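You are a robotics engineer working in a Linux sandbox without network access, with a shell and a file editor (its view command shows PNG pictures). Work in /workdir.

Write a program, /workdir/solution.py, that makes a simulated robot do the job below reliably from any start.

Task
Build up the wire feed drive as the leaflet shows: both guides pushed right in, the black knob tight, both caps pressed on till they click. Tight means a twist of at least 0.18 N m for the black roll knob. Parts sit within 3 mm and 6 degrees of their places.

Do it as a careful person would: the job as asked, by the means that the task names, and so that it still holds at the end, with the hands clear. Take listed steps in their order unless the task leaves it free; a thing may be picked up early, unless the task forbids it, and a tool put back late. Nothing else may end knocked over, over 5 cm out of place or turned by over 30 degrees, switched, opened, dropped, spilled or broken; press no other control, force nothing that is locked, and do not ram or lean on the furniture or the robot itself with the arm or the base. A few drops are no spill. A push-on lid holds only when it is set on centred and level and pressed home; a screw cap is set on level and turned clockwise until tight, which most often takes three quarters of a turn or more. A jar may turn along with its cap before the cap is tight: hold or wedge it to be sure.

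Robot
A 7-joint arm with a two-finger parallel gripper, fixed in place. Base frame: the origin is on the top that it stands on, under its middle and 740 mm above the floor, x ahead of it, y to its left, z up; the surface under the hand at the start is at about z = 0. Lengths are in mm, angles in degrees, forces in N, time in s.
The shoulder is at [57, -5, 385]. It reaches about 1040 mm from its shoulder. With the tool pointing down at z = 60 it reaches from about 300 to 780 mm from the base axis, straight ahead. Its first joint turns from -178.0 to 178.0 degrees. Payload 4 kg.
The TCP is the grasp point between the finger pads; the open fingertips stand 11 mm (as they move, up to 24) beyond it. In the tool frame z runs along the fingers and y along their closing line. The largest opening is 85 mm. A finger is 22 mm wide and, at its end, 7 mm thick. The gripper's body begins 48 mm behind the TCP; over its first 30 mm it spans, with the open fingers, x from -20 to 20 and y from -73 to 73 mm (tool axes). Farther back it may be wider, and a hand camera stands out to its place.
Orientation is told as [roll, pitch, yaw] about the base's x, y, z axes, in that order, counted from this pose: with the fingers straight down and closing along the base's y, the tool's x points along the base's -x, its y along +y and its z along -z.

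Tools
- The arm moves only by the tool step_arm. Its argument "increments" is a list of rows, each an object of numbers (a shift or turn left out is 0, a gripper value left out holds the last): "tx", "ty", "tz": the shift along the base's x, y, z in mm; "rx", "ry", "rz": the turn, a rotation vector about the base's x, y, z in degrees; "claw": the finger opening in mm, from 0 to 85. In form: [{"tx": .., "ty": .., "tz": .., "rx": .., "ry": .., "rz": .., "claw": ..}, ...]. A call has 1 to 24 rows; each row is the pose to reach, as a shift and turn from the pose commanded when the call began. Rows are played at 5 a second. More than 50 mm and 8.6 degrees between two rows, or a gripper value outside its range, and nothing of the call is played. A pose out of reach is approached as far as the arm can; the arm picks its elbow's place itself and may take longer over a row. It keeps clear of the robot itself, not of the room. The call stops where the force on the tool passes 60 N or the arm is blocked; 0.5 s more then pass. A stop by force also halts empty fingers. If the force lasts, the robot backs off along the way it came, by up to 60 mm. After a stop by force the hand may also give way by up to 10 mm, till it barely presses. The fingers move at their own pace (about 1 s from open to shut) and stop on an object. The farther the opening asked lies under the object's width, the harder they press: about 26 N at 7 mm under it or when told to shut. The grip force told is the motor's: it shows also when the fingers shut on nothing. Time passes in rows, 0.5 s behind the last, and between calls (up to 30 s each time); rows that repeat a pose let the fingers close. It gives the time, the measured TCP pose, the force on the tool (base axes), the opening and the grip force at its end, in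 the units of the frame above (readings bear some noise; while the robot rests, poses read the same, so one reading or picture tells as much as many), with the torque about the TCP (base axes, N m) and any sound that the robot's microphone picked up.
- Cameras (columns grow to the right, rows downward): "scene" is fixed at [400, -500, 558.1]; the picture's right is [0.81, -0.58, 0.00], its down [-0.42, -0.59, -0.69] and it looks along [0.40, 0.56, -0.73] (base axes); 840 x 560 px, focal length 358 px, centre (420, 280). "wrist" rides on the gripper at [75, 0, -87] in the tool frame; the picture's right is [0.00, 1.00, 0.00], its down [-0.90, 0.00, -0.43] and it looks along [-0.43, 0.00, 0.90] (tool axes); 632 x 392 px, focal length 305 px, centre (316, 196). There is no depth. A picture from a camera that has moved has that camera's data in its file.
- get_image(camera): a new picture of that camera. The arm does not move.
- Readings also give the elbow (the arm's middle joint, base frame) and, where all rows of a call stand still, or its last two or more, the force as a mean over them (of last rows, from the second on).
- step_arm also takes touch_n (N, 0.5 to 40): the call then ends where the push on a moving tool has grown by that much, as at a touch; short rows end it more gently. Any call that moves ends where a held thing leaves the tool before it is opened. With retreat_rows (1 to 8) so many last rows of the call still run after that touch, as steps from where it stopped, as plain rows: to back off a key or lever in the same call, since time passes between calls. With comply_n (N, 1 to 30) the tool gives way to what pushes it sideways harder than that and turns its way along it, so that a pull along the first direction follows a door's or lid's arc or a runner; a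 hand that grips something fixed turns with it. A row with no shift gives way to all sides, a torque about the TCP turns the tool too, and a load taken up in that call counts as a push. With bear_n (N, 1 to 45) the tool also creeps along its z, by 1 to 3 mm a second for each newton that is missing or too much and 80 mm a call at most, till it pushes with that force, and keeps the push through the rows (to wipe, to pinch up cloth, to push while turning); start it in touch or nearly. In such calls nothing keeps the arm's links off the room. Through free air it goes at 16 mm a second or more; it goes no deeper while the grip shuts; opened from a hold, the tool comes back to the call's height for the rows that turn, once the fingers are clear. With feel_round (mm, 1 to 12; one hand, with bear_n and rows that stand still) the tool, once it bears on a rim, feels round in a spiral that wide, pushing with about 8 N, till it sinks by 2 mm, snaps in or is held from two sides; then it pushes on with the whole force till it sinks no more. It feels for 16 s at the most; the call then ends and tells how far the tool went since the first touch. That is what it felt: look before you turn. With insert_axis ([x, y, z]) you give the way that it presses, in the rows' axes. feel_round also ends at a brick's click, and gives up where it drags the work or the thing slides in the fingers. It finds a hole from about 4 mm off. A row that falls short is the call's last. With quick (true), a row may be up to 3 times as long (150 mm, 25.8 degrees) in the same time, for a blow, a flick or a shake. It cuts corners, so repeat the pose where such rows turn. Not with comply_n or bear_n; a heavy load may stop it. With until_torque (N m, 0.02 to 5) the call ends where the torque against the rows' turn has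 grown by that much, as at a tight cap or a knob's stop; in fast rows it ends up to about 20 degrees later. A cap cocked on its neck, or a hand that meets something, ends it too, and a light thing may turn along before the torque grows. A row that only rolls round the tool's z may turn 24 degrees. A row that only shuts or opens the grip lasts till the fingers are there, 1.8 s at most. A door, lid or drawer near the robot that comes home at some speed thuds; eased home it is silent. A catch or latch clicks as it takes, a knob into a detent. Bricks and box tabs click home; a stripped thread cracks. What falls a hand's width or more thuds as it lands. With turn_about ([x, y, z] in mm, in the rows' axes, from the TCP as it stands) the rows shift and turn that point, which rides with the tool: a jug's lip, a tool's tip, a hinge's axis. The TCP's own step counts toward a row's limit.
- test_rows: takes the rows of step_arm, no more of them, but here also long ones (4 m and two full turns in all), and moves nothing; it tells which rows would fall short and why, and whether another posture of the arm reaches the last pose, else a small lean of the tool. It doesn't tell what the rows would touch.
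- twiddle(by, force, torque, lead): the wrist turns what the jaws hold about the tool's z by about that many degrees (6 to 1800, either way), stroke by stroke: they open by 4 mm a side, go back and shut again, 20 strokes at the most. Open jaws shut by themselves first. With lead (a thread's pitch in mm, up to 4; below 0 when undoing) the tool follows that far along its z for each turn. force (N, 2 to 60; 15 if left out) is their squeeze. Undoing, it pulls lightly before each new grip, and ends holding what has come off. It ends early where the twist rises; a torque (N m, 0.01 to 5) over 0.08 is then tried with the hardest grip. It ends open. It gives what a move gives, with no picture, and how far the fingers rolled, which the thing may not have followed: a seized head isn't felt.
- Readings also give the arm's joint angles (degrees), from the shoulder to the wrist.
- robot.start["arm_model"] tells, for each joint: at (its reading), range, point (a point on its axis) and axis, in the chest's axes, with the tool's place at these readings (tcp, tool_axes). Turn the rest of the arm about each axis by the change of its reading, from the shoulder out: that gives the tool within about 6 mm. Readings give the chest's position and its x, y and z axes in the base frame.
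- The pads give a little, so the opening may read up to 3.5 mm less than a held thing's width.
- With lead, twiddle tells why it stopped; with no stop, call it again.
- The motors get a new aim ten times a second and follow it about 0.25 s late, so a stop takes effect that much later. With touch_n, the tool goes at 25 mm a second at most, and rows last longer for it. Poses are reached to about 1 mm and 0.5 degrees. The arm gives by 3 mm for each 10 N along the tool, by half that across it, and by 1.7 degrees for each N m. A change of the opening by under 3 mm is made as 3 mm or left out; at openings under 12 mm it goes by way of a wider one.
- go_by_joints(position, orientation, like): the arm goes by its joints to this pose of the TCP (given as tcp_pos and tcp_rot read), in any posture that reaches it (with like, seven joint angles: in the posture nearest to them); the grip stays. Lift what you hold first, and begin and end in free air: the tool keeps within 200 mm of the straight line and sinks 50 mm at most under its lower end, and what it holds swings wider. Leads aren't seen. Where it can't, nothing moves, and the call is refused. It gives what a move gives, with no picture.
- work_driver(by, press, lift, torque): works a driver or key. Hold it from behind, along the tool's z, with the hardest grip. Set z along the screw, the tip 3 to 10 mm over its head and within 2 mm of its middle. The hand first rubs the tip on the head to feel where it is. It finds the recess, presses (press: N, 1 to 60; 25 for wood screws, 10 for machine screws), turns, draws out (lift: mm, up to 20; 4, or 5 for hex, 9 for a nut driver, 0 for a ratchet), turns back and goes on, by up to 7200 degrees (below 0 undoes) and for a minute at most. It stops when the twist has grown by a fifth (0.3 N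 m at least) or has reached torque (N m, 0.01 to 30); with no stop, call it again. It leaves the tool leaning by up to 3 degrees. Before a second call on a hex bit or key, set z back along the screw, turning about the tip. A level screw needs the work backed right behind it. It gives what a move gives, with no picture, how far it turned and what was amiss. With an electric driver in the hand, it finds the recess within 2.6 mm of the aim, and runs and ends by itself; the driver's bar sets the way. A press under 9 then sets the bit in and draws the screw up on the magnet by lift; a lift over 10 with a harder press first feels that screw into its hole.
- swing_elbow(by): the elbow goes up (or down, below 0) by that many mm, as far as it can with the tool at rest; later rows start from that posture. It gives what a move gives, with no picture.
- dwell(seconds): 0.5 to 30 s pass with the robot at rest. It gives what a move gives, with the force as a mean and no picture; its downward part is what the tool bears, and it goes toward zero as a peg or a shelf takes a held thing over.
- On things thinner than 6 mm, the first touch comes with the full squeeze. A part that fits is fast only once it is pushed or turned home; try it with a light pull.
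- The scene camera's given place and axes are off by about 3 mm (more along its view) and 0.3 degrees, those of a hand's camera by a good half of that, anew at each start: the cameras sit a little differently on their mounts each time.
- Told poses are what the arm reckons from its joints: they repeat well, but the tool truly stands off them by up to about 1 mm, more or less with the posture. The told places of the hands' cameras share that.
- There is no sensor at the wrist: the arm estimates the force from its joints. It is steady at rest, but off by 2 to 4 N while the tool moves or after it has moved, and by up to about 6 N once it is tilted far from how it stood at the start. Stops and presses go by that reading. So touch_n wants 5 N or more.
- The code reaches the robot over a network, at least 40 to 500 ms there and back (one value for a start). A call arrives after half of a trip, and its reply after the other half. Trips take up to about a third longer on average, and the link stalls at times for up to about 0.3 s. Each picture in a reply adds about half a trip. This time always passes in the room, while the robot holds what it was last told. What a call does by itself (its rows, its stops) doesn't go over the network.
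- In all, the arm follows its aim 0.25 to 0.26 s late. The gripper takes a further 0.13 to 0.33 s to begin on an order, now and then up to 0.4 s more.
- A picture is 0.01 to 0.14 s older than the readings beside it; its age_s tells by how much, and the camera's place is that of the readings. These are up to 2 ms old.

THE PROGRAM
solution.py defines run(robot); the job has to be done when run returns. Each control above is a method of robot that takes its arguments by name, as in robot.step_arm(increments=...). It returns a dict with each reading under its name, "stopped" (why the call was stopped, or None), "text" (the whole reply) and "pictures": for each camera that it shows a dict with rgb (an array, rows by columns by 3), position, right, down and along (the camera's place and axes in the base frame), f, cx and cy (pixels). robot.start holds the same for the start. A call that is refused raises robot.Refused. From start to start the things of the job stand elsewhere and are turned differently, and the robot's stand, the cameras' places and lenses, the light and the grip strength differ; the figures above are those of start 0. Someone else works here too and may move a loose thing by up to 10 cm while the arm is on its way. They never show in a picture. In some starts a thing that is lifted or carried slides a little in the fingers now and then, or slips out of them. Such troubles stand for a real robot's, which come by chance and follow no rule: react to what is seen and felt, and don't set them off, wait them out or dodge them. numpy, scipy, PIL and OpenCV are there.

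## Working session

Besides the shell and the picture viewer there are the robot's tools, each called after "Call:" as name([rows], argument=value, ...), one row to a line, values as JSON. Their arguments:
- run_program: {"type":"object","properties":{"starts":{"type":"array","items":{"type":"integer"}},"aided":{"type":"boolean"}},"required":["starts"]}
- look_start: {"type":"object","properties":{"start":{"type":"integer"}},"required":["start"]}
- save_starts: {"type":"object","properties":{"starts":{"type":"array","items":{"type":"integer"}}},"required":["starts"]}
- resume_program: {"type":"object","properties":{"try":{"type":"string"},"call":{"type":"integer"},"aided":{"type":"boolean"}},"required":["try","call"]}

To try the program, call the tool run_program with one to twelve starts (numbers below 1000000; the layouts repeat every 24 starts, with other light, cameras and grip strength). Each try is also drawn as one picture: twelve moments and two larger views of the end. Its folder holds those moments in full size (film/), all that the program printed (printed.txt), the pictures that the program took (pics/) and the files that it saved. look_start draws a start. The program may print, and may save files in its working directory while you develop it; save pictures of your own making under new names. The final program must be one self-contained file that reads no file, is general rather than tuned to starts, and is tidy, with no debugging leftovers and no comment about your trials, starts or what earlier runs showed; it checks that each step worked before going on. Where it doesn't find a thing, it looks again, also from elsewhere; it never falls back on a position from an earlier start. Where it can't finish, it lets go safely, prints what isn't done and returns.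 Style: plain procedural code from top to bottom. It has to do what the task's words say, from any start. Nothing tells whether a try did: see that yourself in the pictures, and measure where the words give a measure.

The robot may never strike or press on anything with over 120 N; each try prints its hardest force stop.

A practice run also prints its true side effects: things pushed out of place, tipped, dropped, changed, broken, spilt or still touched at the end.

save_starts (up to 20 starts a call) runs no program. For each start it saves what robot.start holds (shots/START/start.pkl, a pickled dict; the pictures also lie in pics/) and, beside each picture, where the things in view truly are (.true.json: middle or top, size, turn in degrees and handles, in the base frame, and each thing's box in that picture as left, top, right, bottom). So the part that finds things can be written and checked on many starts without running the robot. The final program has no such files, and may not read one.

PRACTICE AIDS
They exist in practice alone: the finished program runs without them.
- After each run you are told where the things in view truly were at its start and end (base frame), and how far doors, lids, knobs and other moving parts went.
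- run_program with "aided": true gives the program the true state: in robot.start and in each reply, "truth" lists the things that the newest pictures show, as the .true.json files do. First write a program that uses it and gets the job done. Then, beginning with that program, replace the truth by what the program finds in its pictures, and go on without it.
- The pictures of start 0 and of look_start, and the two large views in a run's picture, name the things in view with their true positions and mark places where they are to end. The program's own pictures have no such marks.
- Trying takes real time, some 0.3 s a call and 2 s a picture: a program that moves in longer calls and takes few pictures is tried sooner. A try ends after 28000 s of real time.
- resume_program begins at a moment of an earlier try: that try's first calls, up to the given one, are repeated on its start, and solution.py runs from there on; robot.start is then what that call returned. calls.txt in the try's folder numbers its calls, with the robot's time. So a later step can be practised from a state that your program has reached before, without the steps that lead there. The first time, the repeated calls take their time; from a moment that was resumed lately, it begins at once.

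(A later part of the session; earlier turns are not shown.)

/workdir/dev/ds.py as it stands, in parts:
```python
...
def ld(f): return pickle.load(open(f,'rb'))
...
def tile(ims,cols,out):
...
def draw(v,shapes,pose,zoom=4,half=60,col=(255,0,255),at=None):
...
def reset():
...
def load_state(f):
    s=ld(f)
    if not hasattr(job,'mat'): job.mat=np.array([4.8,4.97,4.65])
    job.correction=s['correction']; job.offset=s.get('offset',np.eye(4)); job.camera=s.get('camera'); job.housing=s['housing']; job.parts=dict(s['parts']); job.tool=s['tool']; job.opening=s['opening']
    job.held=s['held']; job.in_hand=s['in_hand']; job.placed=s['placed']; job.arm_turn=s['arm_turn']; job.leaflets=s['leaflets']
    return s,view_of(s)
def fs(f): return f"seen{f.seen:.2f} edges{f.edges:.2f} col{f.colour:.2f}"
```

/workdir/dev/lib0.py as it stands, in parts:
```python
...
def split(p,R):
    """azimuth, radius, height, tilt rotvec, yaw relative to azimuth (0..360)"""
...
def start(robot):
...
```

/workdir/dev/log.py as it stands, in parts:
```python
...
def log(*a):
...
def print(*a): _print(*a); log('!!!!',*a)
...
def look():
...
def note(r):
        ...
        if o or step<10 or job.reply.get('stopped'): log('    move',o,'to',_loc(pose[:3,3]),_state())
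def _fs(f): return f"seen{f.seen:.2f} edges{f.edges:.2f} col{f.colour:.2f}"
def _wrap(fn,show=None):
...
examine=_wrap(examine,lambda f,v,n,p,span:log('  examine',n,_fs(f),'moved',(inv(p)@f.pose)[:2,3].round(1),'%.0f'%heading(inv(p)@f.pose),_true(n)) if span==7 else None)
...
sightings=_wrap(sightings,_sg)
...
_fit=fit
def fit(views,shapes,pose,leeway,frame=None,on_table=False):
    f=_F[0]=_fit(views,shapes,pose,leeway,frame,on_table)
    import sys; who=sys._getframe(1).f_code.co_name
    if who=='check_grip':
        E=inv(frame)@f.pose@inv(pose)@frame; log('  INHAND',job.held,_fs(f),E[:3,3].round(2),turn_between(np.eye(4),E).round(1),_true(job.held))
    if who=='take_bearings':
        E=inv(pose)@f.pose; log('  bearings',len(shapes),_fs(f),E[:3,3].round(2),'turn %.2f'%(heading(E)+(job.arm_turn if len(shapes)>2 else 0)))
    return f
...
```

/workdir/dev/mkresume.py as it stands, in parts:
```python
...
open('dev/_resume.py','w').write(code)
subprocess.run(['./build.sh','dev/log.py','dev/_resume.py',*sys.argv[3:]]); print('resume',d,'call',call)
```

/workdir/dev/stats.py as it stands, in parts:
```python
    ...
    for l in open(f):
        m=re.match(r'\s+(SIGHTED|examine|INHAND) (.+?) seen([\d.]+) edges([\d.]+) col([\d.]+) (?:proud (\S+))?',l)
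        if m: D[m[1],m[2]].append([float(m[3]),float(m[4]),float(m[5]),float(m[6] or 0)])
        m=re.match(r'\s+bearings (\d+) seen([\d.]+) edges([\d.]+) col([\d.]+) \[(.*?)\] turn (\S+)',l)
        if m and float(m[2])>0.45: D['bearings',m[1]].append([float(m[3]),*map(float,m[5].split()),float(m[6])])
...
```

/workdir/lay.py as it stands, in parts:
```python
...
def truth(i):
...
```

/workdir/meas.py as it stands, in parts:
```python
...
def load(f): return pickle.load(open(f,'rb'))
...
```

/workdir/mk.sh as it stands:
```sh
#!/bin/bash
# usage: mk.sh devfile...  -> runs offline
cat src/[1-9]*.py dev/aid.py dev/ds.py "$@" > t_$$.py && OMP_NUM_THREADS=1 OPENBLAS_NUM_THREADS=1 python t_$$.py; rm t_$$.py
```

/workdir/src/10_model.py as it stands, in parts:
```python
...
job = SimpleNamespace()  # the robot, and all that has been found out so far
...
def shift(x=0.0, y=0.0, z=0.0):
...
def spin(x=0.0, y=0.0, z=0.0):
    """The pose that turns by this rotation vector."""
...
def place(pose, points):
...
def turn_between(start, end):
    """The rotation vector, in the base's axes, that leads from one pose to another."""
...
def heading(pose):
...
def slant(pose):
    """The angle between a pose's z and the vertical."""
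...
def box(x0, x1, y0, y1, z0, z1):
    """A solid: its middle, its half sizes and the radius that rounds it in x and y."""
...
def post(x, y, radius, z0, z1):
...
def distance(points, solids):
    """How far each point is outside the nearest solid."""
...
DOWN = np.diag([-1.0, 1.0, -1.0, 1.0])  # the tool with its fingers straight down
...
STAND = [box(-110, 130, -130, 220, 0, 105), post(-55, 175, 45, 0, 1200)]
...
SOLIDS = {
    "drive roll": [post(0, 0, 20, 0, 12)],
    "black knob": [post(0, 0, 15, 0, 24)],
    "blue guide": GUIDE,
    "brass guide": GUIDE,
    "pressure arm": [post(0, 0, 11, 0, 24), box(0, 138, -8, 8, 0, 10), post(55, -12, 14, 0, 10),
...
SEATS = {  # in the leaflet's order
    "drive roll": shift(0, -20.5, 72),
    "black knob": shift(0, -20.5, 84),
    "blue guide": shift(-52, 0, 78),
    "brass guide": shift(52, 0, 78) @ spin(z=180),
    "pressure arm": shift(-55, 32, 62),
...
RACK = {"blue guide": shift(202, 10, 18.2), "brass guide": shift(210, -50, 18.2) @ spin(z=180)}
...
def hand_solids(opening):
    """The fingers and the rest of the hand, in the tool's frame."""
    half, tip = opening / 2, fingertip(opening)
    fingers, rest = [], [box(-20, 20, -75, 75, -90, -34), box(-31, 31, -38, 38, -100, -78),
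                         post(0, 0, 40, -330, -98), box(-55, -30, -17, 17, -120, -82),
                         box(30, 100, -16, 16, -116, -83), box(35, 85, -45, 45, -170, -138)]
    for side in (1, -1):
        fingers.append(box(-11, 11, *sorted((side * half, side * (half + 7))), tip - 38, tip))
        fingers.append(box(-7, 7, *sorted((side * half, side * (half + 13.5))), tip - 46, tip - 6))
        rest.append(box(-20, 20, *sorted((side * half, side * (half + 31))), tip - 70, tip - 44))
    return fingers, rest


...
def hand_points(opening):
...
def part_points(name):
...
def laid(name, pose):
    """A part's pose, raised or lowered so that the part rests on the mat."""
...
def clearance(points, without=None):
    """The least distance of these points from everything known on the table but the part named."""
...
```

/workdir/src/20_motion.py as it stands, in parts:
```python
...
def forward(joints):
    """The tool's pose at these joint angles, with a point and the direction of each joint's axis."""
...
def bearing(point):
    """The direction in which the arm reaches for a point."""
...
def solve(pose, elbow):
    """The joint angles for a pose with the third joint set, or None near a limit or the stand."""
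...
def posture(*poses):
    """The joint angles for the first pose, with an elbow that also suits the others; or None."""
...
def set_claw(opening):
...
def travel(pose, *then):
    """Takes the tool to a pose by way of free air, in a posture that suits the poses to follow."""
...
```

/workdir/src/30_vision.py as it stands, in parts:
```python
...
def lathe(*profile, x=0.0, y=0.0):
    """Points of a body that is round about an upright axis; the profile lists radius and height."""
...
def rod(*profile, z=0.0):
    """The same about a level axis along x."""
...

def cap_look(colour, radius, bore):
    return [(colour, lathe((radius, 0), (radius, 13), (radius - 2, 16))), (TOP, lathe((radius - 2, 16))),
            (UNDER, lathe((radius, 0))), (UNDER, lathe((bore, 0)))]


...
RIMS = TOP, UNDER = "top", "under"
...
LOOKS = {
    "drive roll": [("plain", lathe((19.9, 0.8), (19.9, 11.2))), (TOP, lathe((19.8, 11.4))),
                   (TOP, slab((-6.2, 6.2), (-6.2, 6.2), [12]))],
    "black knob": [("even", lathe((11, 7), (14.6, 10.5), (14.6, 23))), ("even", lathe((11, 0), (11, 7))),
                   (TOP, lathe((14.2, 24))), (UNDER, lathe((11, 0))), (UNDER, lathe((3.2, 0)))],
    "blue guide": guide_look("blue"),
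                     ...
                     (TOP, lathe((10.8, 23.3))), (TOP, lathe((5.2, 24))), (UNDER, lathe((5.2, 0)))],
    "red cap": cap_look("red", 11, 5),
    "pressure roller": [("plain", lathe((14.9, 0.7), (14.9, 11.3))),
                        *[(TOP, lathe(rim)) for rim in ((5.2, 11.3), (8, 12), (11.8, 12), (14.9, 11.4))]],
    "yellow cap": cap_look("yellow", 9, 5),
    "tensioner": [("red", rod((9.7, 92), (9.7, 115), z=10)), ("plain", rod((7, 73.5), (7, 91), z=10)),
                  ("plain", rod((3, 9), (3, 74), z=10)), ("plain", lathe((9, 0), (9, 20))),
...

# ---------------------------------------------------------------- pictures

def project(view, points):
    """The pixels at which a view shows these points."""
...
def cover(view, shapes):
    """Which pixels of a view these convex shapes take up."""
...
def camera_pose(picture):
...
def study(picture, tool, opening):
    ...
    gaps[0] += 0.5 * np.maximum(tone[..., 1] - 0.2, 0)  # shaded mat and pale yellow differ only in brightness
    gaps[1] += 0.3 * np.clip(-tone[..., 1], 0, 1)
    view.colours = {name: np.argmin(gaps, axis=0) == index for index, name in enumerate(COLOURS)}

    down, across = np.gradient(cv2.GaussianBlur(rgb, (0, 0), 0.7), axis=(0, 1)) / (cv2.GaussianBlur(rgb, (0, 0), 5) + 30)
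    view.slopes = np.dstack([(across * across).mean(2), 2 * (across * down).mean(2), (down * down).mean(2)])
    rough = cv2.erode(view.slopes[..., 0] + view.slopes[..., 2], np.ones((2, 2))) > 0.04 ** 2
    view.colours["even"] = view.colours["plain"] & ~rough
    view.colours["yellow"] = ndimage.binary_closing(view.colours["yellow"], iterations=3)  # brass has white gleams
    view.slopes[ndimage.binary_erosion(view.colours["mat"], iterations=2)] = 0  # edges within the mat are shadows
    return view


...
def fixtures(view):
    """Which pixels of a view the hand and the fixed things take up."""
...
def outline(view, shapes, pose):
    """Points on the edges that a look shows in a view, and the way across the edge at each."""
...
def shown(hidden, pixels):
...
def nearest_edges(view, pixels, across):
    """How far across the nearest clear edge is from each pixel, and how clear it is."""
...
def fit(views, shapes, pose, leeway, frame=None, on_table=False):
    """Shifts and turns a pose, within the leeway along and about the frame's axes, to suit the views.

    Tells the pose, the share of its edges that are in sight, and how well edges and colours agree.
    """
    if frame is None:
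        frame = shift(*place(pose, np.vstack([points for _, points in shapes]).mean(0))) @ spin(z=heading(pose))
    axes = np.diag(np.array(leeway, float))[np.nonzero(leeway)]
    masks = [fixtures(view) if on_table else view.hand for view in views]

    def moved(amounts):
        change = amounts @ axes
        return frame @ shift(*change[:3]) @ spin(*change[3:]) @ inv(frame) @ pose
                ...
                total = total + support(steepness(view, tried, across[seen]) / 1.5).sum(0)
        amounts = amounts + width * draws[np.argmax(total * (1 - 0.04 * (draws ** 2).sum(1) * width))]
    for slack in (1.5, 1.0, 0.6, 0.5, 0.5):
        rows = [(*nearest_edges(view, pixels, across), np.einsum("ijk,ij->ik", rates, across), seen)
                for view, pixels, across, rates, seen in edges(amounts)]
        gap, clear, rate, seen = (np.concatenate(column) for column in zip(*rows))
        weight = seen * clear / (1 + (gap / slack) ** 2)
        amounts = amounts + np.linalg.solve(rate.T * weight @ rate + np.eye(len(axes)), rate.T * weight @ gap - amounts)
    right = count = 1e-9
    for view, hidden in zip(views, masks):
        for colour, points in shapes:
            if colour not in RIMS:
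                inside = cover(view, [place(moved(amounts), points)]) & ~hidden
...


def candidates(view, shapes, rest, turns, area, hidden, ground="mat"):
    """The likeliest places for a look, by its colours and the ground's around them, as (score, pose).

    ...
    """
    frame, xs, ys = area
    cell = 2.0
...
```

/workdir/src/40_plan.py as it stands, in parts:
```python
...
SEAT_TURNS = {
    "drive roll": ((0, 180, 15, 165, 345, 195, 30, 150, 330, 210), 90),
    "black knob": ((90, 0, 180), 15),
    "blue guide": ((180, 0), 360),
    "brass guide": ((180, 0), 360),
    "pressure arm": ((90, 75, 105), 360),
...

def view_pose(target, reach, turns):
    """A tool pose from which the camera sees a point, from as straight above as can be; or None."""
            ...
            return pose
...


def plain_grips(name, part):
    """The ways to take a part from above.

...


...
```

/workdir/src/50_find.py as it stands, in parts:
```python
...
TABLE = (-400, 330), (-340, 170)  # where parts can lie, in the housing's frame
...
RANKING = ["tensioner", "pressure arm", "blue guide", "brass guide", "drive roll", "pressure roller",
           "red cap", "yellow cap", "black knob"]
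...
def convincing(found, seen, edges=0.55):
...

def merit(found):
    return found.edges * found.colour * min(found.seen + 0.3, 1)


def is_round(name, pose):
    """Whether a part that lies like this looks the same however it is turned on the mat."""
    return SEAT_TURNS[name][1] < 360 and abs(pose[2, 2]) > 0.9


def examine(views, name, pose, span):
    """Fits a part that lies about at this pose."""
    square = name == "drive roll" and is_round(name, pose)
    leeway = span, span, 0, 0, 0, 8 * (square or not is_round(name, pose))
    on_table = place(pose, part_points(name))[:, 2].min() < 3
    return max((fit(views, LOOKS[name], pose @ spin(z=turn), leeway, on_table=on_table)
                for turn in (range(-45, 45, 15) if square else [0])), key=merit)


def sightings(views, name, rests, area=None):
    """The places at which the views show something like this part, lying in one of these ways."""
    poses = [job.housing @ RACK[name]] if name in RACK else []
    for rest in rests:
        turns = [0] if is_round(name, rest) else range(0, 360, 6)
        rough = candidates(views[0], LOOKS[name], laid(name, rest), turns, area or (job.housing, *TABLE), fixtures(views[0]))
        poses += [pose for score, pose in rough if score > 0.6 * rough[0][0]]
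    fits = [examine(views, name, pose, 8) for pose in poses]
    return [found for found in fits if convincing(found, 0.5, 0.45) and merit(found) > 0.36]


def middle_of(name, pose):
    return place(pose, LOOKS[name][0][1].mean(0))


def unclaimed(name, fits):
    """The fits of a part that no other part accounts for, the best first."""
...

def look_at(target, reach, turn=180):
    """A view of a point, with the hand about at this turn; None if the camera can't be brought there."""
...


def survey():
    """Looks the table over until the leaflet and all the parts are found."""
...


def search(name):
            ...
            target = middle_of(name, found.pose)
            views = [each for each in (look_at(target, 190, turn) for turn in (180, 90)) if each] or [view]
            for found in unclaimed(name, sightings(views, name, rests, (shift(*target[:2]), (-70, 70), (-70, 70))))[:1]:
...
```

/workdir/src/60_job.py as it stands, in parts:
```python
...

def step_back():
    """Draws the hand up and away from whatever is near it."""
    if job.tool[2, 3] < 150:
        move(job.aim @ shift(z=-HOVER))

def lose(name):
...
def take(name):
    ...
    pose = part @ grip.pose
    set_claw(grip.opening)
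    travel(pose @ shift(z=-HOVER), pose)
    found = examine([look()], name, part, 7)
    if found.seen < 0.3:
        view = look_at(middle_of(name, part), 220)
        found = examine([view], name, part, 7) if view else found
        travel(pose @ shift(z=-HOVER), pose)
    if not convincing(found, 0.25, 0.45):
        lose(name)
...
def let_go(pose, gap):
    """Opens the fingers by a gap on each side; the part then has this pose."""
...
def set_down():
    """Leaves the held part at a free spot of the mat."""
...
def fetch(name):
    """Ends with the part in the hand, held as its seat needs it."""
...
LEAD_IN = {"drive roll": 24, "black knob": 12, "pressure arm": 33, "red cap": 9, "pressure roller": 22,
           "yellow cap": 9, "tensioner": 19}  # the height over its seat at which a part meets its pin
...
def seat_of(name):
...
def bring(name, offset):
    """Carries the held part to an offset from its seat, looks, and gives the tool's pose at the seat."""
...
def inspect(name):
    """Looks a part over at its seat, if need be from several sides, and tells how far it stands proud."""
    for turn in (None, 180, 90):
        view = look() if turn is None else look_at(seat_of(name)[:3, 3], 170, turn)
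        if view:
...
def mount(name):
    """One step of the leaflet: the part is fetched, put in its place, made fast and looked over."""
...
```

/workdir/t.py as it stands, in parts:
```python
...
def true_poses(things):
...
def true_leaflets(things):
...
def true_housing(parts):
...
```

View /workdir/v/a.png

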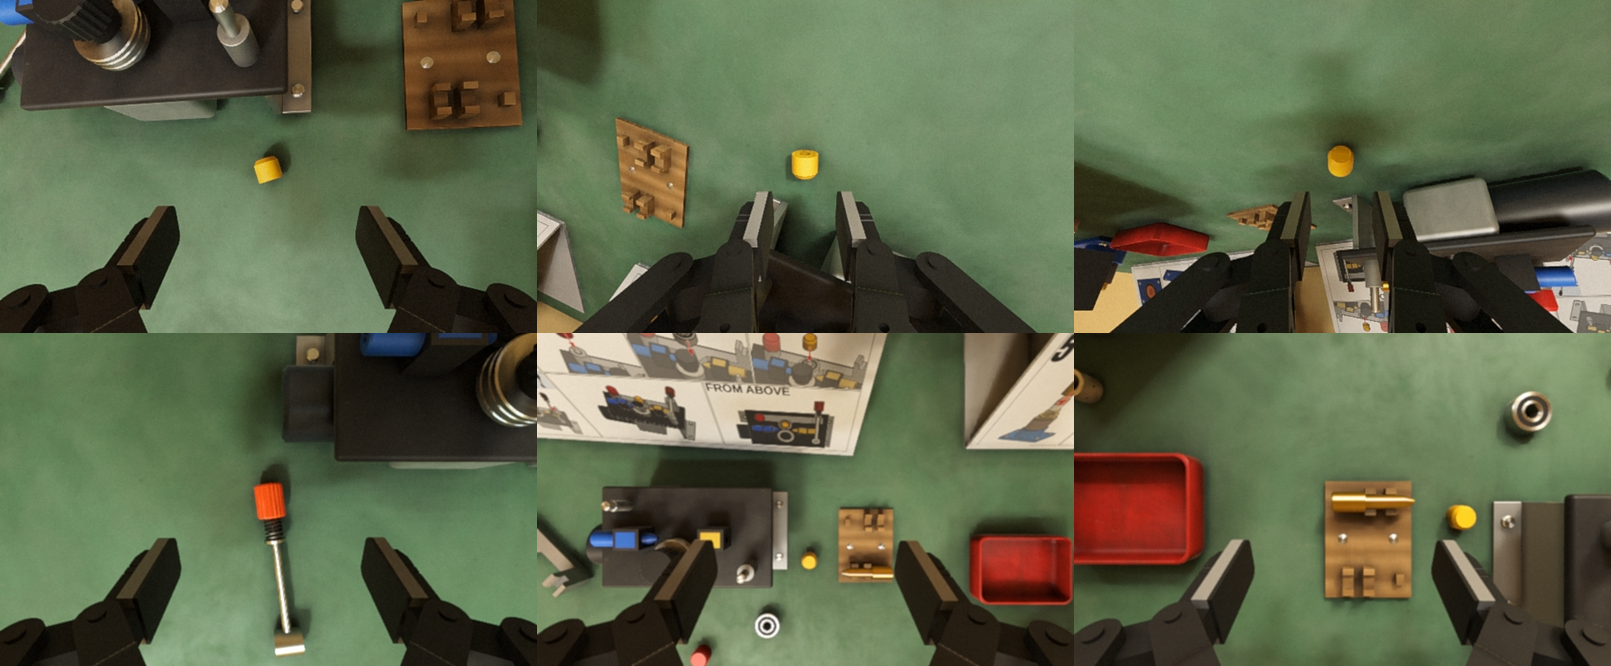

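```bash
cd /workdir && cat > dev/t16.py <<'EOF'
ims=[]
def both(v,n,pose,zoom,half):
    ims.append(draw(v,LOOKS[n],pose,zoom=zoom,half=half)); r=v.rgb
    c=v.colours; v.rgb=(c['mat'][...,None]*np.array([0,120,0])+c['yellow'][...,None]*np.array([255,255,0])+c['red'][...,None]*np.array([255,0,0])+c['blue'][...,None]*np.array([0,0,255])+(c['plain']&~c['yellow'])[...,None]*np.array([150,150,150])).clip(0,255).astype(np.uint8)
    ims.append(draw(v,LOOKS[n],pose,zoom=zoom,half=half)); v.rgb=r
for f in ('runs/025_start47/p031.pkl','runs/025_start47/p033.pkl'):
    s,v=load_state(f); r=examine([v],'brass guide',job.housing@RACK['brass guide'],8); print(fs(r),place(inv(job.housing),r.pose[:3,3]))
    both(v,'brass guide',r.pose,5 if '31' in f else 3.125,40 if '31' in f else 64)
for f in ('runs/025_start46/p045.pkl','runs/025_start46/p043.pkl'):
    s,v=load_state(f); P=job.housing@shift(-114.4,-127)@spin(z=97)@shift(-53.3)@laid('tensioner',spin(x=90))
    for t in (-8,0,8):
        r=examine([v],'tensioner',P@spin(y=t),8); print(fs(r),place(inv(job.housing),r.pose[:3,3]),heading(inv(job.housing)@r.pose))
    both(v,'tensioner',r.pose,1.8,111)
tile(ims,4,'v/a.png')
EOF
./mk.sh dev/t16.py
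```

```text
seen1.00 edges0.68 col0.42 [209.1288307  -46.22720687  18.2       ]
seen1.00 edges0.52 col0.67 [208.85558551 -48.23430652  18.2       ]
seen1.00 edges0.18 col0.42 [-116.57394531 -176.74523292   10.        ] 89.87997522232232
seen1.00 edges0.27 col0.86 [-116.49751716 -177.74979273   10.        ] 97.65376629773529
seen1.00 edges0.29 col0.86 [-116.51322874 -177.72438732   10.        ] 97.68958489724703
seen1.00 edges0.20 col0.41 [-116.81990489 -176.08078859   10.        ] 89.85718299434885
seen1.00 edges0.41 col0.90 [-116.40840749 -178.32059211   10.        ] 97.78392787894515
seen1.00 edges0.43 col0.89 [-116.38985894 -177.72300047   10.        ] 97.83315662960354
```

View /workdir/v/a.png

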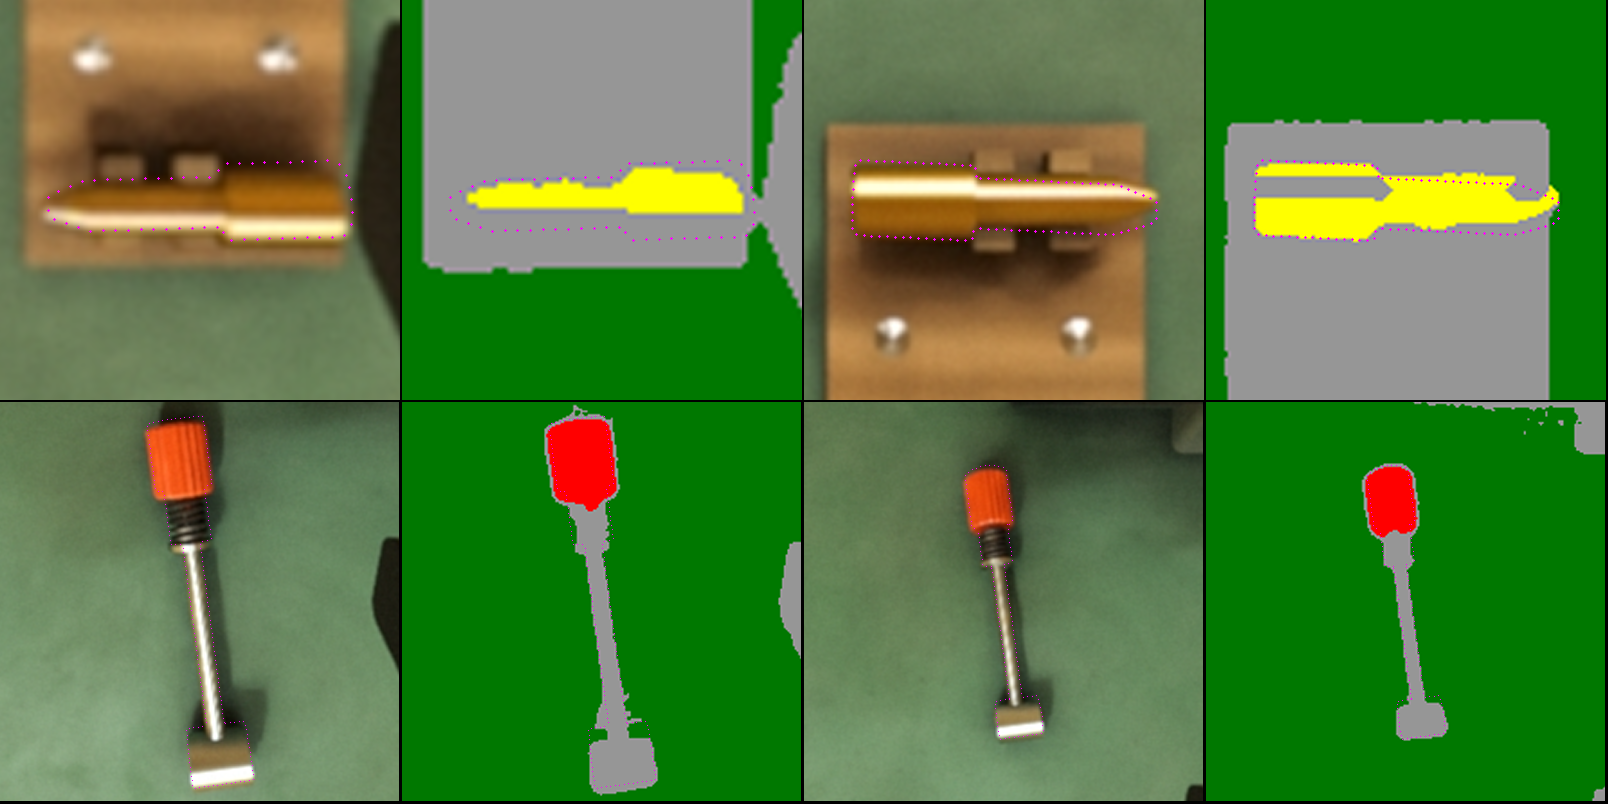

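```bash
cd /workdir && cat > dev/t16.py <<'EOF'
ims=[]
s,v=load_state('runs/025_start46/p045.pkl'); P=job.housing@shift(-114.4,-127)@spin(z=97)@shift(-53.3)@laid('tensioner',spin(x=90))
r=examine([v],'tensioner',P,8); print(fs(r))
r2=fit([v],LOOKS['tensioner'],r.pose,(3,3,8,0,4,2)); print(fs(r2),place(inv(job.housing),r2.pose[:3,3]),turn_between(r.pose,r2.pose))
for x in (100,60,5): ims.append(draw(v,LOOKS['tensioner'],r.pose,zoom=5,half=40,at=place(r.pose,[x,0,10])))
s,v=load_state('runs/025_start46/p042.pkl'); r=examine([v],'tensioner',job.parts['tensioner'],8); print(fs(r))
for x in (100,60,5): ims.append(draw(v,LOOKS['tensioner'],r.pose,zoom=5,half=40,at=place(r.pose,[x,0,10])))
for k,p in ((49,(76.4,-100.4)),(50,(60,-120))):
    s,v=load_state('runs/025_start32/p0%d.pkl'%k); r=examine([v],'yellow cap',job.parts['yellow cap'],8); ims.insert(3 if k==49 else 7,draw(v,LOOKS['yellow cap'],r.pose,zoom=8,half=25))
tile(ims,4,'v/a.png')
EOF
./mk.sh dev/t16.py
```

```text
seen1.00 edges0.27 col0.86
seen1.00 edges0.31 col0.88 [-116.24668647 -179.11341673    6.9829923 ] [ 0.24699937  0.32508681 -0.11822358]
seen1.00 edges0.58 col0.81
```

View /workdir/v/a.png

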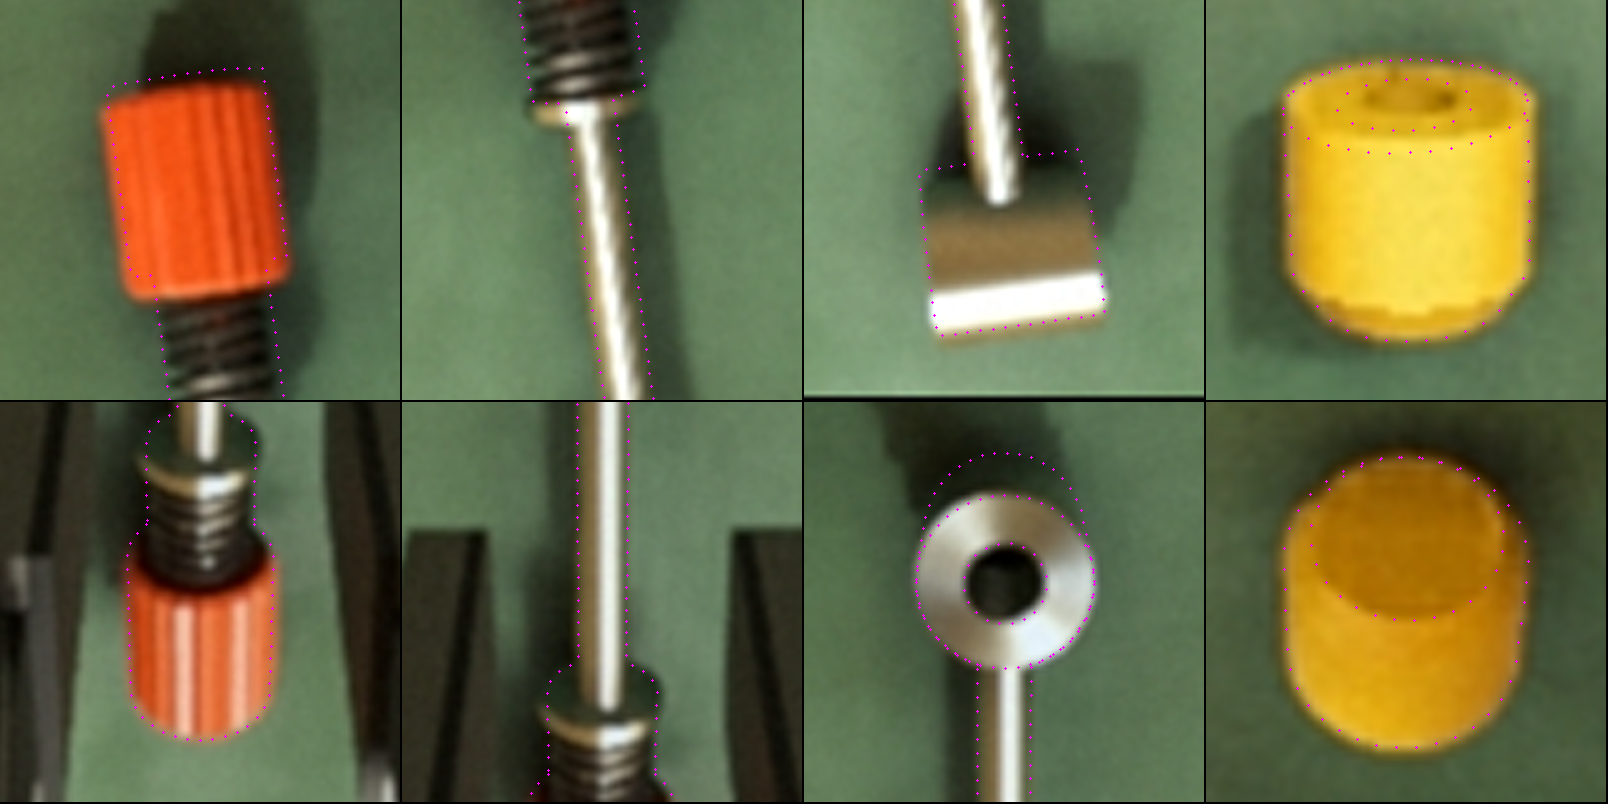

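```bash
cd /workdir && python - <<'EOF'
s=open('src/10_model.py').read()
s=s.replace('''    fingers, rest = [], [box(-20, 20, -75, 75, -90, -34), box(-31, 31, -38, 38, -100, -78),
                         post(0, 0, 40, -330, -98), box(-55, -30, -17, 17, -120, -82),
                         box(30, 100, -16, 16, -116, -83), box(35, 85, -45, 45, -170, -138)]
''','''    knuckles, links = 65 + opening * 0.12, 53 + opening * 0.25
    fingers, rest = [], [box(-20, 20, -knuckles, knuckles, -90, -49), box(-20, 20, -links, links, -49, -34),
                         box(-31, 31, -38, 38, -100, -78), post(0, 0, 40, -330, -98), box(-55, -30, -17, 17, -120, -82),
                         box(30, 100, -16, 16, -116, -83), box(35, 85, -45, 45, -170, -138)]
''')
open('src/10_model.py','w').write(s)

s=open('src/30_vision.py').read()
s=s.replace('''def cap_look(colour, radius, bore):
    return [(colour, lathe((radius, 0), (radius, 13), (radius - 2, 16))), (TOP, lathe((radius - 2, 16))),
            (UNDER, lathe((radius, 0))), (UNDER, lathe((bore, 0)))]
''','''def cap_look(colour, radius):
    return [(colour, lathe((radius, 0), (radius, 13), (radius - 2, 16))), (TOP, lathe((radius - 2, 16))),
            (UNDER, lathe((radius, 0)))]
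''')
s=s.replace('cap_look("red", 11, 5)','cap_look("red", 11)').replace('cap_look("yellow", 9, 5)','cap_look("yellow", 9)')
s=s.replace('''(TOP, lathe((14.2, 24))), (UNDER, lathe((11, 0))), (UNDER, lathe((3.2, 0)))],''','''(TOP, lathe((14.2, 24))), (UNDER, lathe((11, 0)))],''')
s=s.replace('rod((9.7, 92), (9.7, 115), z=10)','rod((9.9, 91.6), (9.9, 115), z=10)')
s=s.replace('''

# ---------------------------------------------------------------- pictures''','''BORES = {"black knob": (3.2, 24), "red cap": (3.4, 16), "yellow cap": (3.4, 16)}  # the bore's radius, the part's height


# ---------------------------------------------------------------- pictures''')
s=s.replace('''    view.colours["yellow"] = ndimage.binary_closing(view.colours["yellow"], iterations=3)  # brass has white gleams
''','''    gleam = view.colours["plain"] & (tone[..., 1] > 0.25)  # brass shows white where it mirrors a lamp
    view.colours["yellow"] = ndimage.binary_dilation(view.colours["yellow"], iterations=5, mask=gleam)
    view.colours["yellow"] = ndimage.binary_closing(view.colours["yellow"], iterations=3)
''')
s=s.replace('''    Tells the pose, the share of its edges that are in sight, and how well edges and colours agree.
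''','''    Tells the pose, the share of its edges that are in sight, and how well edges and colours agree.
''')
a=s.index("    right = count = 1e-9"); b=s.index("def candidates(")
s=s[:a]+'''    colour, apart = colour_shares(views, masks, shapes, moved(amounts))
    return SimpleNamespace(pose=moved(amounts), seen=seen.mean(), colour=colour, apart=apart,
                           edges=(seen * clear * np.exp(-gap ** 4 / 2)).sum() / max(seen.sum(), 1))


'''+s[b:]
s=s.replace('''def fit(views,''','''def colour_shares(views, masks, shapes, pose):
    """The share of a look's area that has the look's colours, and the share of its border that hasn't."""
    inner, outer = [], []
    for view, hidden in zip(views, masks):
        bodies = [(view.colours[colour], cover(view, [place(pose, points)])) for colour, points in shapes if colour not in RIMS]
        inner += [coloured[inside & ~hidden] for coloured, inside in bodies]
        coloured, inside = np.any(bodies, axis=0)
        near, far = (cv2.dilate(inside.astype(np.uint8), np.ones((size, size))) > 0 for size in (5, 11))
        outer.append(~coloured[far & ~near & ~hidden])
    return [sum(map(np.sum, tests)) / max(sum(map(len, tests)), 1) for tests in (inner, outer)]


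def fit(views,''')
open('src/30_vision.py','w').write(s)

s=open('src/40_plan.py').read()
a=s.index("def view_pose("); b=s.index("def plain_grips(")
s=s[:a]+'''def view_pose(target, reach, turn, lean):
    """A tool pose from which the camera sees a point, as nearly with this turn and lean as can be; or None."""
    across = spin(z=bearing(target))[:3, 1]
    leans = sorted((0, 12, -15, 25, -30, 38, 50), key=lambda each: abs(abs(each) - lean))
    for tilt, extra in product(leans, (0, 180, 90, -90, 45, -45, 135, -135)):
        camera = shift(*target) @ spin(*-tilt * across) @ spin(z=heading(job.housing) + turn + extra) @ DOWN
        pose = camera @ shift(z=-reach) @ inv(job.camera)
        points = place(pose, hand_points(round(job.opening))[::3])
        if min(clearance(points, job.held), points[:, 2].min()) > 30 and posture(pose) is not None:
            return pose
    return None


'''+s[b:]
open('src/40_plan.py','w').write(s)

s=open('src/50_find.py').read()
a=s.index("def merit("); b=s.index("def sightings(")
s=s[:a]+'''def merit(found):
    return (found.edges + found.apart) / 2 * found.colour * min(found.seen + 0.3, 1)


def is_round(name, pose):
    """Whether a part that lies like this looks the same however it is turned on the mat."""
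    return SEAT_TURNS[name][1] < 360 and abs(pose[2, 2]) > 0.9


def right_way_round(views, name, pose):
    """A round part's pose, turned end for end if its bore shows where it shouldn't or doesn't where it should."""
    radius, height = BORES[name]
    twin, votes = pose @ shift(z=height) @ spin(x=180), 0
    for view, (end, sign) in product(views, ((pose, 1), (twin, -1))):
        eye = place(inv(end), view.mount[:3, 3])
        if -eye[2] > 0.25 * norm(eye):
            bore = fit([view], [(UNDER, lathe((radius, 0)))], end, (1, 1, 0, 0, 0, 0), frame=end)
            votes += sign * (bore.edges - 0.2) * bore.seen
    return twin if votes < 0 else pose


def examine(views, name, pose, span):
    """Fits a part that lies about at this pose."""
    square = name == "drive roll" and is_round(name, pose)
    leeway = span, span, 0, 0, 0, 8 * (square or not is_round(name, pose))
    on_table = place(pose, part_points(name))[:, 2].min() < 3
    found = max((fit(views, LOOKS[name], pose @ spin(z=turn), leeway, on_table=on_table)
                 for turn in (range(-45, 45, 15) if square else [0])), key=merit)
    if name in BORES:
        found.pose = right_way_round(views, name, found.pose)
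    return found


'''+s[b:]
s=s.replace("if convincing(found, 0.5, 0.45) and merit(found) > 0.36]","if found.seen > 0.5 and found.edges > 0.25 and merit(found) > 0.42]")
a=s.index("def look_at("); b=s.index("def survey(")
s=s[:a]+'''def look_at(target, reach, turn=180, lean=0):
    """A view of a point, or None if the camera can't be brought there."""
    pose = view_pose(target, reach, turn, lean)
    if pose is None:
        return None
    travel(pose)
    return look()


'''+s[b:]
s=s.replace("(look_at(target, 190, turn) for turn in (180, 90))","(look_at(target, 210, lean=lean) for lean in (0, 30))")
open('src/50_find.py','w').write(s)
s=open('src/60_job.py').read()
s=s.replace("if not convincing(found, 0.25, 0.45):","if found.seen < 0.25 or found.edges < 0.3 or merit(found) < 0.3:")
s=s.replace('''    for turn in (None, 180, 90):
        view = look() if turn is None else look_at(seat_of(name)[:3, 3], 170, turn)''','''    for lean in (None, 25, 0):
        view = look() if lean is None else look_at(seat_of(name)[:3, 3], 180, lean=lean)''')
open('src/60_job.py','w').write(s)
for f in ('dev/log.py','dev/ds.py'):
    s=open(f).read(); s=s.replace('col{f.colour:.2f}"','col{f.colour:.2f} ap{f.apart:.2f}"'); open(f,'w').write(s)
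s=open('dev/stats.py').read(); s=s.replace(r"col([\d.]+) (?:proud",r"col([\d.]+) (?:ap\S+ )?(?:proud").replace(r"col([\d.]+) \[",r"col([\d.]+) (?:ap\S+ )?\["); open('dev/stats.py','w').write(s)
EOF
cat > dev/t17.py <<'EOF'
# true / false merits of sightings over survey views
import re,collections
T=collections.defaultdict(list);F=collections.defaultdict(list)
dirs=[d for a in os.environ.get('RUNS','020 025').split() for d in sorted(glob.glob(f'runs/{a}_start*'))]
for d in dirs:
    txt=open(d+'/log.txt').read(); part=txt[txt.index('SURVEY'):txt.index('leaflets')]
    ks=re.findall(r'look (p\d+)',part)[:6]; truth={}
    for k in ks: truth.update(true_poses(ld(f'{d}/{k}.pkl')['truth']))
    for k in ks:
        s,v=load_state(f'{d}/{k}.pkl')
        for n in RANKING:
            rest=np.eye(4); turns=[0] if is_round(n,rest) else range(0,360,6)
            rough=candidates(v,LOOKS[n],laid(n,rest),turns,(job.housing,*TABLE),fixtures(v))
            poses=[p for sc,p in rough if sc>0.6*rough[0][0]]+([job.housing@RACK[n]] if n in RACK else [])
            for p in poses:
                f=examine([v],n,p,8)
                if f.seen<.5: continue
                ds={m:distance(place(inv(truth[m]),[middle_of(n,f.pose)*[1,1,.5]]),SOLIDS[m])[0] for m in truth}
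                ok=n in truth and norm(middle_of(n,f.pose)-middle_of(n,truth[n]))<6 and norm(f.pose[:2,3]-truth[n][:2,3])<10
                tag=(round(merit(f),2),fs(f),d[5:]+'/'+k,round(slant(f.pose)))
                if ok: T[n].append(tag)
                elif not any(ds.get(m,99)<3 for m in RANKING[:RANKING.index(n)]): F[n].append(tag+(min(ds,key=ds.get) if min(ds.values())<3 else '',))
for n in RANKING:
    print(n,'TRUE',len(T[n]),np.percentile([t[0] for t in T[n]],[0,5,20,50]).round(2),'flipped',sum(t[3]>90 for t in T[n]),min(T[n]))
    for t in sorted(F[n],reverse=True)[:2]: print('     false',t)
EOF
time ./mk.sh dev/t17.py
```

```text
Traceback (most recent call last):
  File "/workdir/t_6148.py", line 1448, in <module>
    f=examine([v],n,p,8)
  File "/workdir/t_6148.py", line 941, in examine
    found.pose = right_way_round(views, name, found.pose)
                 ~~~~~~~~~~~~~~~^^^^^^^^^^^^^^^^^^^^^^^^^
  File "/workdir/t_6148.py", line 928, in right_way_round
    bore = fit([view], [(UNDER, lathe((radius, 0)))], end, (1, 1, 0, 0, 0, 0), frame=end)
  File "/workdir/t_6148.py", line 603, in fit
    colour, apart = colour_shares(views, masks, shapes, moved(amounts))
                    ~~~~~~~~~~~~~^^^^^^^^^^^^^^^^^^^^^^^^^^^^^^^^^^^^^^
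  File "/workdir/t_6148.py", line 561, in colour_shares
    coloured, inside = np.any(bodies, axis=0)
    ^^^^^^^^^^^^^^^^
TypeError: cannot unpack non-iterable numpy.bool object

real	0m3.242s
user	0m3.198s
sys	0m0.113s
```

```bash
cd /workdir && python - <<'EOF'
s=open('src/50_find.py').read()
s=s.replace('''            bore = fit([view], [(UNDER, lathe((radius, 0)))], end, (1, 1, 0, 0, 0, 0), frame=end)
            votes += sign * (bore.edges - 0.2) * bore.seen
''','''            spots, across = outline(view, [(UNDER, lathe((radius, 0)))], end)
            pixels = project(view, place(end, spots))
            gap, clear = nearest_edges(view, pixels, across)
            votes += sign * np.mean((clear * (np.abs(gap) < 1.6) - 0.17) * shown(view.hand, pixels))
''')
open('src/50_find.py','w').write(s)
EOF
time ./mk.sh dev/t17.py
```

```text
tensioner TRUE 33 [0.44 0.5  0.56 0.7 ] flipped 0 (np.float64(0.44), 'seen0.83 edges0.37 col0.65 ap0.97', '025_start32/p008', 0)
     false (np.float64(0.3), 'seen1.00 edges0.20 col0.54 ap0.89', '025_start46/p008', 0, 'red cap')
     false (np.float64(0.3), 'seen1.00 edges0.16 col0.55 ap0.93', '025_start44/p009', 0, 'red cap')
pressure arm TRUE 31 [0.43 0.53 0.58 0.76] flipped 0 (np.float64(0.43), 'seen0.61 edges0.31 col0.76 ap0.94', '025_start32/p011', 0)
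     false (np.float64(0.64), 'seen1.00 edges0.53 col0.89 ap0.91', '020_start31/p009', 0, 'pressure arm')
     false (np.float64(0.62), 'seen0.90 edges0.49 col0.91 ap0.88', '025_start33/p011', 0, 'pressure arm')
blue guide TRUE 28 [0.73 0.75 0.77 0.84] flipped 0 (np.float64(0.73), 'seen1.00 edges0.67 col0.88 ap1.00', '025_start47/p007', 0)
brass guide TRUE 28 [0.44 0.5  0.55 0.62] flipped 0 (np.float64(0.44), 'seen1.00 edges0.57 col0.56 ap1.00', '025_start47/p008', 0)
     false (np.float64(0.45), 'seen0.75 edges0.37 col0.66 ap1.00', '025_start33/p012', 0, 'yellow cap')
     false (np.float64(0.42), 'seen0.78 edges0.39 col0.61 ap1.00', '025_start32/p009', 0, 'yellow cap')
drive roll TRUE 42 [0.63 0.71 0.79 0.82] flipped 0 (np.float64(0.63), 'seen0.51 edges0.70 col0.91 ap1.00', '025_start35/p010', 0)
     false (np.float64(0.47), 'seen0.81 edges0.35 col0.93 ap0.67', '025_start35/p009', 0, '')
     false (np.float64(0.47), 'seen0.80 edges0.36 col0.69 ap1.00', '020_start31/p008', 0, 'black knob')
pressure roller TRUE 42 [0.58 0.63 0.71 0.8 ] flipped 0 (np.float64(0.58), 'seen0.82 edges0.58 col0.74 ap1.00', '025_start35/p009', 0)
     false (np.float64(0.64), 'seen1.00 edges0.42 col0.91 ap1.00', '020_start40/p008', 0, 'black knob')
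     false (np.float64(0.64), 'seen0.97 edges0.35 col0.95 ap0.99', '025_start46/p006', 0, 'black knob')
red cap TRUE 43 [0.62 0.69 0.79 0.83] flipped 0 (np.float64(0.62), 'seen0.50 edges0.83 col0.85 ap1.00', '025_start47/p006', 0)
     false (np.float64(0.25), 'seen1.00 edges0.32 col0.45 ap0.79', '025_start35/p011', 180, '')
     false (np.float64(0.22), 'seen1.00 edges0.20 col0.93 ap0.28', '020_start31/p006', 0, '')
yellow cap TRUE 41 [0.61 0.71 0.76 0.83] flipped 1 (np.float64(0.61), 'seen0.58 edges0.81 col0.77 ap0.99', '020_start44/p008', 0)
black knob TRUE 39 [0.46 0.48 0.51 0.58] flipped 0 (np.float64(0.46), 'seen1.00 edges0.69 col0.55 ap1.00', '020_start37/p008', 0)
     false (np.float64(0.43), 'seen1.00 edges0.35 col0.92 ap0.59', '020_start38/p007', 0, '')
     false (np.float64(0.43), 'seen1.00 edges0.34 col0.92 ap0.59', '025_start35/p008', 0, '')
real	3m26.879s
user	3m22.537s
sys	0m3.878s
```

```bash
cd /workdir && python - <<'EOF'
s=open('src/50_find.py').read()
s=s.replace("    if name in BORES:\n        found.pose","    if name in BORES and name in job.lost:\n        found.pose")
open('src/50_find.py','w').write(s)
s=open('src/60_job.py').read()
s=s.replace("    if found.seen < 0.25 or found.edges < 0.3 or merit(found) < 0.3:","    if found.seen < 0.25 or found.edges < (0.3 if name in job.lost else 0.5) or merit(found) < 0.3:")
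s=s.replace('''        set_claw(grip.opening)
        step_back()
        return False
''','''        set_claw(grip.opening)
        step_back()
        lose(name)
        return False
''')
s=s.replace('''                step_back()
                set_down()
            mount(name)''','''                step_back()
                set_down()
                lose(name)
            mount(name)''')
open('src/60_job.py','w').write(s)
s=open('dev/ds.py').read(); s=s.replace("job.held=s['held']","job.lost={}; job.held=s['held']"); open('dev/ds.py','w').write(s)
EOF
cat > dev/fake.py <<'EOF'
import json,random,traceback
def _ik(pose,q):
    q=np.array(q,float)
    for _ in range(60):
        tool,points,axes=forward(q)
        miss=np.r_[pose[:3,3]-tool[:3,3],300*np.radians(turn_between(tool,pose))]
        if norm(miss)<.3: break
        J=np.r_[np.cross(axes,tool[:3,3]-points).T,300*axes.T]
        st=np.degrees(J.T@np.linalg.solve(J@J.T+100*np.eye(6),miss)); q+=st*min(1,10/np.abs(st).max())
    return q
_G=[None]; TRACE=[]
def _set(q,pose): job.reply={'joint angles':list(q),'force':[0,0,0],'stopped':None}; job.tool=job.aim=pose
def move(pose,claw=None,step=40,rest=1,**o):
    if o.get('touch_n')==6 and job.held: pose=shift(z=5)@pose
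    _set(_ik(pose,job.reply['joint angles']),pose)
    if claw is not None: job.opening=claw if claw or job.held or _G[0] is None else _G[0].width
    return job.reply
def swing(joints,pose,halvings=2): _set(joints,pose)
def look(): return SimpleNamespace(hand=np.zeros(1,bool))
def examine(views,name,pose,span): return SimpleNamespace(pose=pose,seen=1,edges=1,colour=1,apart=1)
def check_grip(v): pass
def take_bearings(v): pass
def on_mat(points):
    return bool(np.all(distance(points*[1,1,0]+[0,0,1],STAND)>5))
def search(name): raise RuntimeError('lost')
_cg=choose_grip
def choose_grip(name,part,tiers=4):
    g=_cg(name,part,tiers)
    if tiers==4: _G[0]=g; TRACE.append(None if g is None else (g.tier,round(slant(part@g.pose@DOWN)),round(g.room,1)))
    return g
def layout(i):
    st=ld(f'shots/{i}/start.pkl'); reset(); job.arm_model=st['arm_model']; job.chest=st['chest position']; job.held=None; job.clicked=False; note(st); job.aim=job.tool
    job.camera=inv(job.tool)@camera_pose(st['pictures']['wrist'])
    th=sum((json.load(open(f'shots/{i}/pics/000_{f}.true.json'))['things'] for f in ('scene','wrist')),[])
    job.parts=true_poses(th); job.housing=true_housing(job.parts); job.leaflets=true_leaflets({t['name']:t for t in th}.values())
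    for n in RACK: job.parts[n]=job.housing@RACK[n]
    job.lost={}; job.placed=[]; job.arm_turn=0; job.survey=[]
    travel(view_pose(place(job.housing,[0,-100,0]),330,180,0))
def fake_mount(n):
    TRACE.clear(); fetch(n)
    pose=bring(n,shift(-42,0,35) if n in RACK else shift(z=max(LEAD_IN[n]+14,38))); move(pose); let_go(seat_of(n),2.5); job.placed.append(n)
EOF
cat > dev/t18.py <<'EOF'
for i in range(int(os.environ['K']),24,2):
    layout(i); out=[]; t0=time.time()
    for n in SEATS:
        if n not in job.parts: continue
        try:
            fake_mount(n)
            if len(TRACE)>1 or TRACE[0][2]<2.5: out.append(f'{n}{TRACE}')
        except RuntimeError as e:
            out.append(f'FAIL {n}: {e} {TRACE}'); job.held=None; job.parts[n]=seat_of(n); move(shift(z=100)@job.tool)
    print(i,'%.0fs'%(time.time()-t0),*out,flush=True)
EOF
(K=0 ./mk.sh dev/fake.py dev/t18.py > v/o0.txt 2>&1 &  K=1 ./mk.sh dev/fake.py dev/t18.py > v/o1.txt 2>&1; wait); cat v/o0.txt v/o1.txt | sed 's/np.float64//g' | sort -n | cut -c1-250
```

```text
0 10s pressure arm[(1, 15, (114.2)), (0, 0, (67.5))]
1 12s drive roll[(1, 10, (39.6)), (0, 0, (28.4))] tensioner[(1, 10, (47.5)), (0, 0, (5.2))]
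2 6s tensioner[(1, 10, (88.7)), (0, 0, (64.0))]
3 10s drive roll[(1, 10, (27.2)), (0, 0, (39.8))] pressure arm[(1, 10, (49.9)), (0, 0, (37.8))]
4 7s tensioner[(1, 10, (108.6)), (0, 0, (6.9))]
5 35s red cap[(1, 10, (49.3)), (0, 0, (31.3))]
6 10s pressure arm[(1, 22, (123.1)), (0, 0, (70.4))]
7 27s drive roll[(1, 10, (36.7)), (0, 0, (26.5))] black knob[(1, 27, (4.7)), (0, 0, (49.2))] pressure arm[(1, 22, (146.8)), (0, 0, (63.6))]
8 16s red cap[(1, 22, (9.5)), (0, 0, (6.0))]
9 9s tensioner[(1, 22, (56.8)), (0, 0, (32.2))]
10 19s drive roll[(1, 10, (6.0)), (0, 0, (29.7))] tensioner[(1, 38, (59.8)), (0, 0, (21.8))]
11 12s pressure arm[(1, 0, (44.6)), (0, 0, (5.5))]
12 13s yellow cap[(1, 10, (28.8)), (0, 0, (9.3))]
13 23s red cap[(1, 22, (4.0)), (0, 0, (13.5))]
14 91s drive roll[(1, 10, (9.0)), (0, 0, (20.4))] red cap[(1, 10, (40.6)), (0, 0, (6.5))]
15 7s
16 11s tensioner[(1, 10, (44.6)), (0, 0, (17.9))]
17 13s pressure arm[(1, 10, (138.2)), (0, 0, (108.1))] red cap[(1, 10, (10.5)), (0, 0, (9.4))]
18 10s yellow cap[(1, 10, (13.4)), (0, 0, (23.0))]
19 6s
20 13s brass guide[(1, 10, (6.3)), (0, 0, (11.6))] pressure roller[(1, 10, (8.5)), (0, 0, (11.1))]
21 14s drive roll[(1, 15, (10.0)), (0, 0, (52.0))] FAIL blue guide: its seat is out of reach [(0, 0, (6.3))] tensioner[(1, 27, (91.8)), (0, 0, (115.7))]
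22 13s red cap[(1, 10, (8.9)), (0, 0, (16.4))]
23 18s black knob[(1, 10, (6.5)), (0, 0, (15.0))] brass guide[(1, 10, (6.3)), (0, 0, (33.1))]
```

```bash
cd /workdir && cat > dev/t19.py <<'EOF'
for i in range(24):
    layout(i); out=[]
    for n in SEATS:
        g=[g for g in plain_grips(n,np.eye(4)) if g.tier==0]; ok=[]
        for turn in SEAT_TURNS[n][0][:3]:
            gg=[x for x in g if x.turn==turn][0]
            off=shift(-42,0,35) if n in RACK else shift(z=38)
            q=posture(seat_of(n)@off@gg.pose,seat_of(n)@gg.pose); ok.append(None if q is None else int(q[2]))
        if ok[0] is None or abs(ok[0])>25: out.append(f'{n}{ok}')
    if out: print(i,job.housing[:2,3].round(),round(heading(job.housing)),*out)
layout(21); g=[g for g in plain_grips('blue guide',np.eye(4)) if g.tier==0 and g.turn==180][0]
for P in (seat_of('blue guide')@shift(-42,0,35)@g.pose,seat_of('blue guide')@g.pose):
    print(P[:3,3],norm(place(P,[0,0,-310])-[60,0,385]),[None if (q:=solve(P,e)) is None else q.round().astype(int).tolist() for e in (0,-25,25)])
EOF
./mk.sh dev/fake.py dev/t19.py
```

```text
21 [345. 571.] -90 blue guide[None, None]
[345.    679.    129.275] 738.3845716325606 [None, None, None]
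[345.    637.     94.275] 698.1156964465131 [[66, 73, 0, 37, 0, 70, -156], [59, 75, -25, 36, 25, 72, -165], [73, 73, 25, 38, -25, 72, -147]]
```

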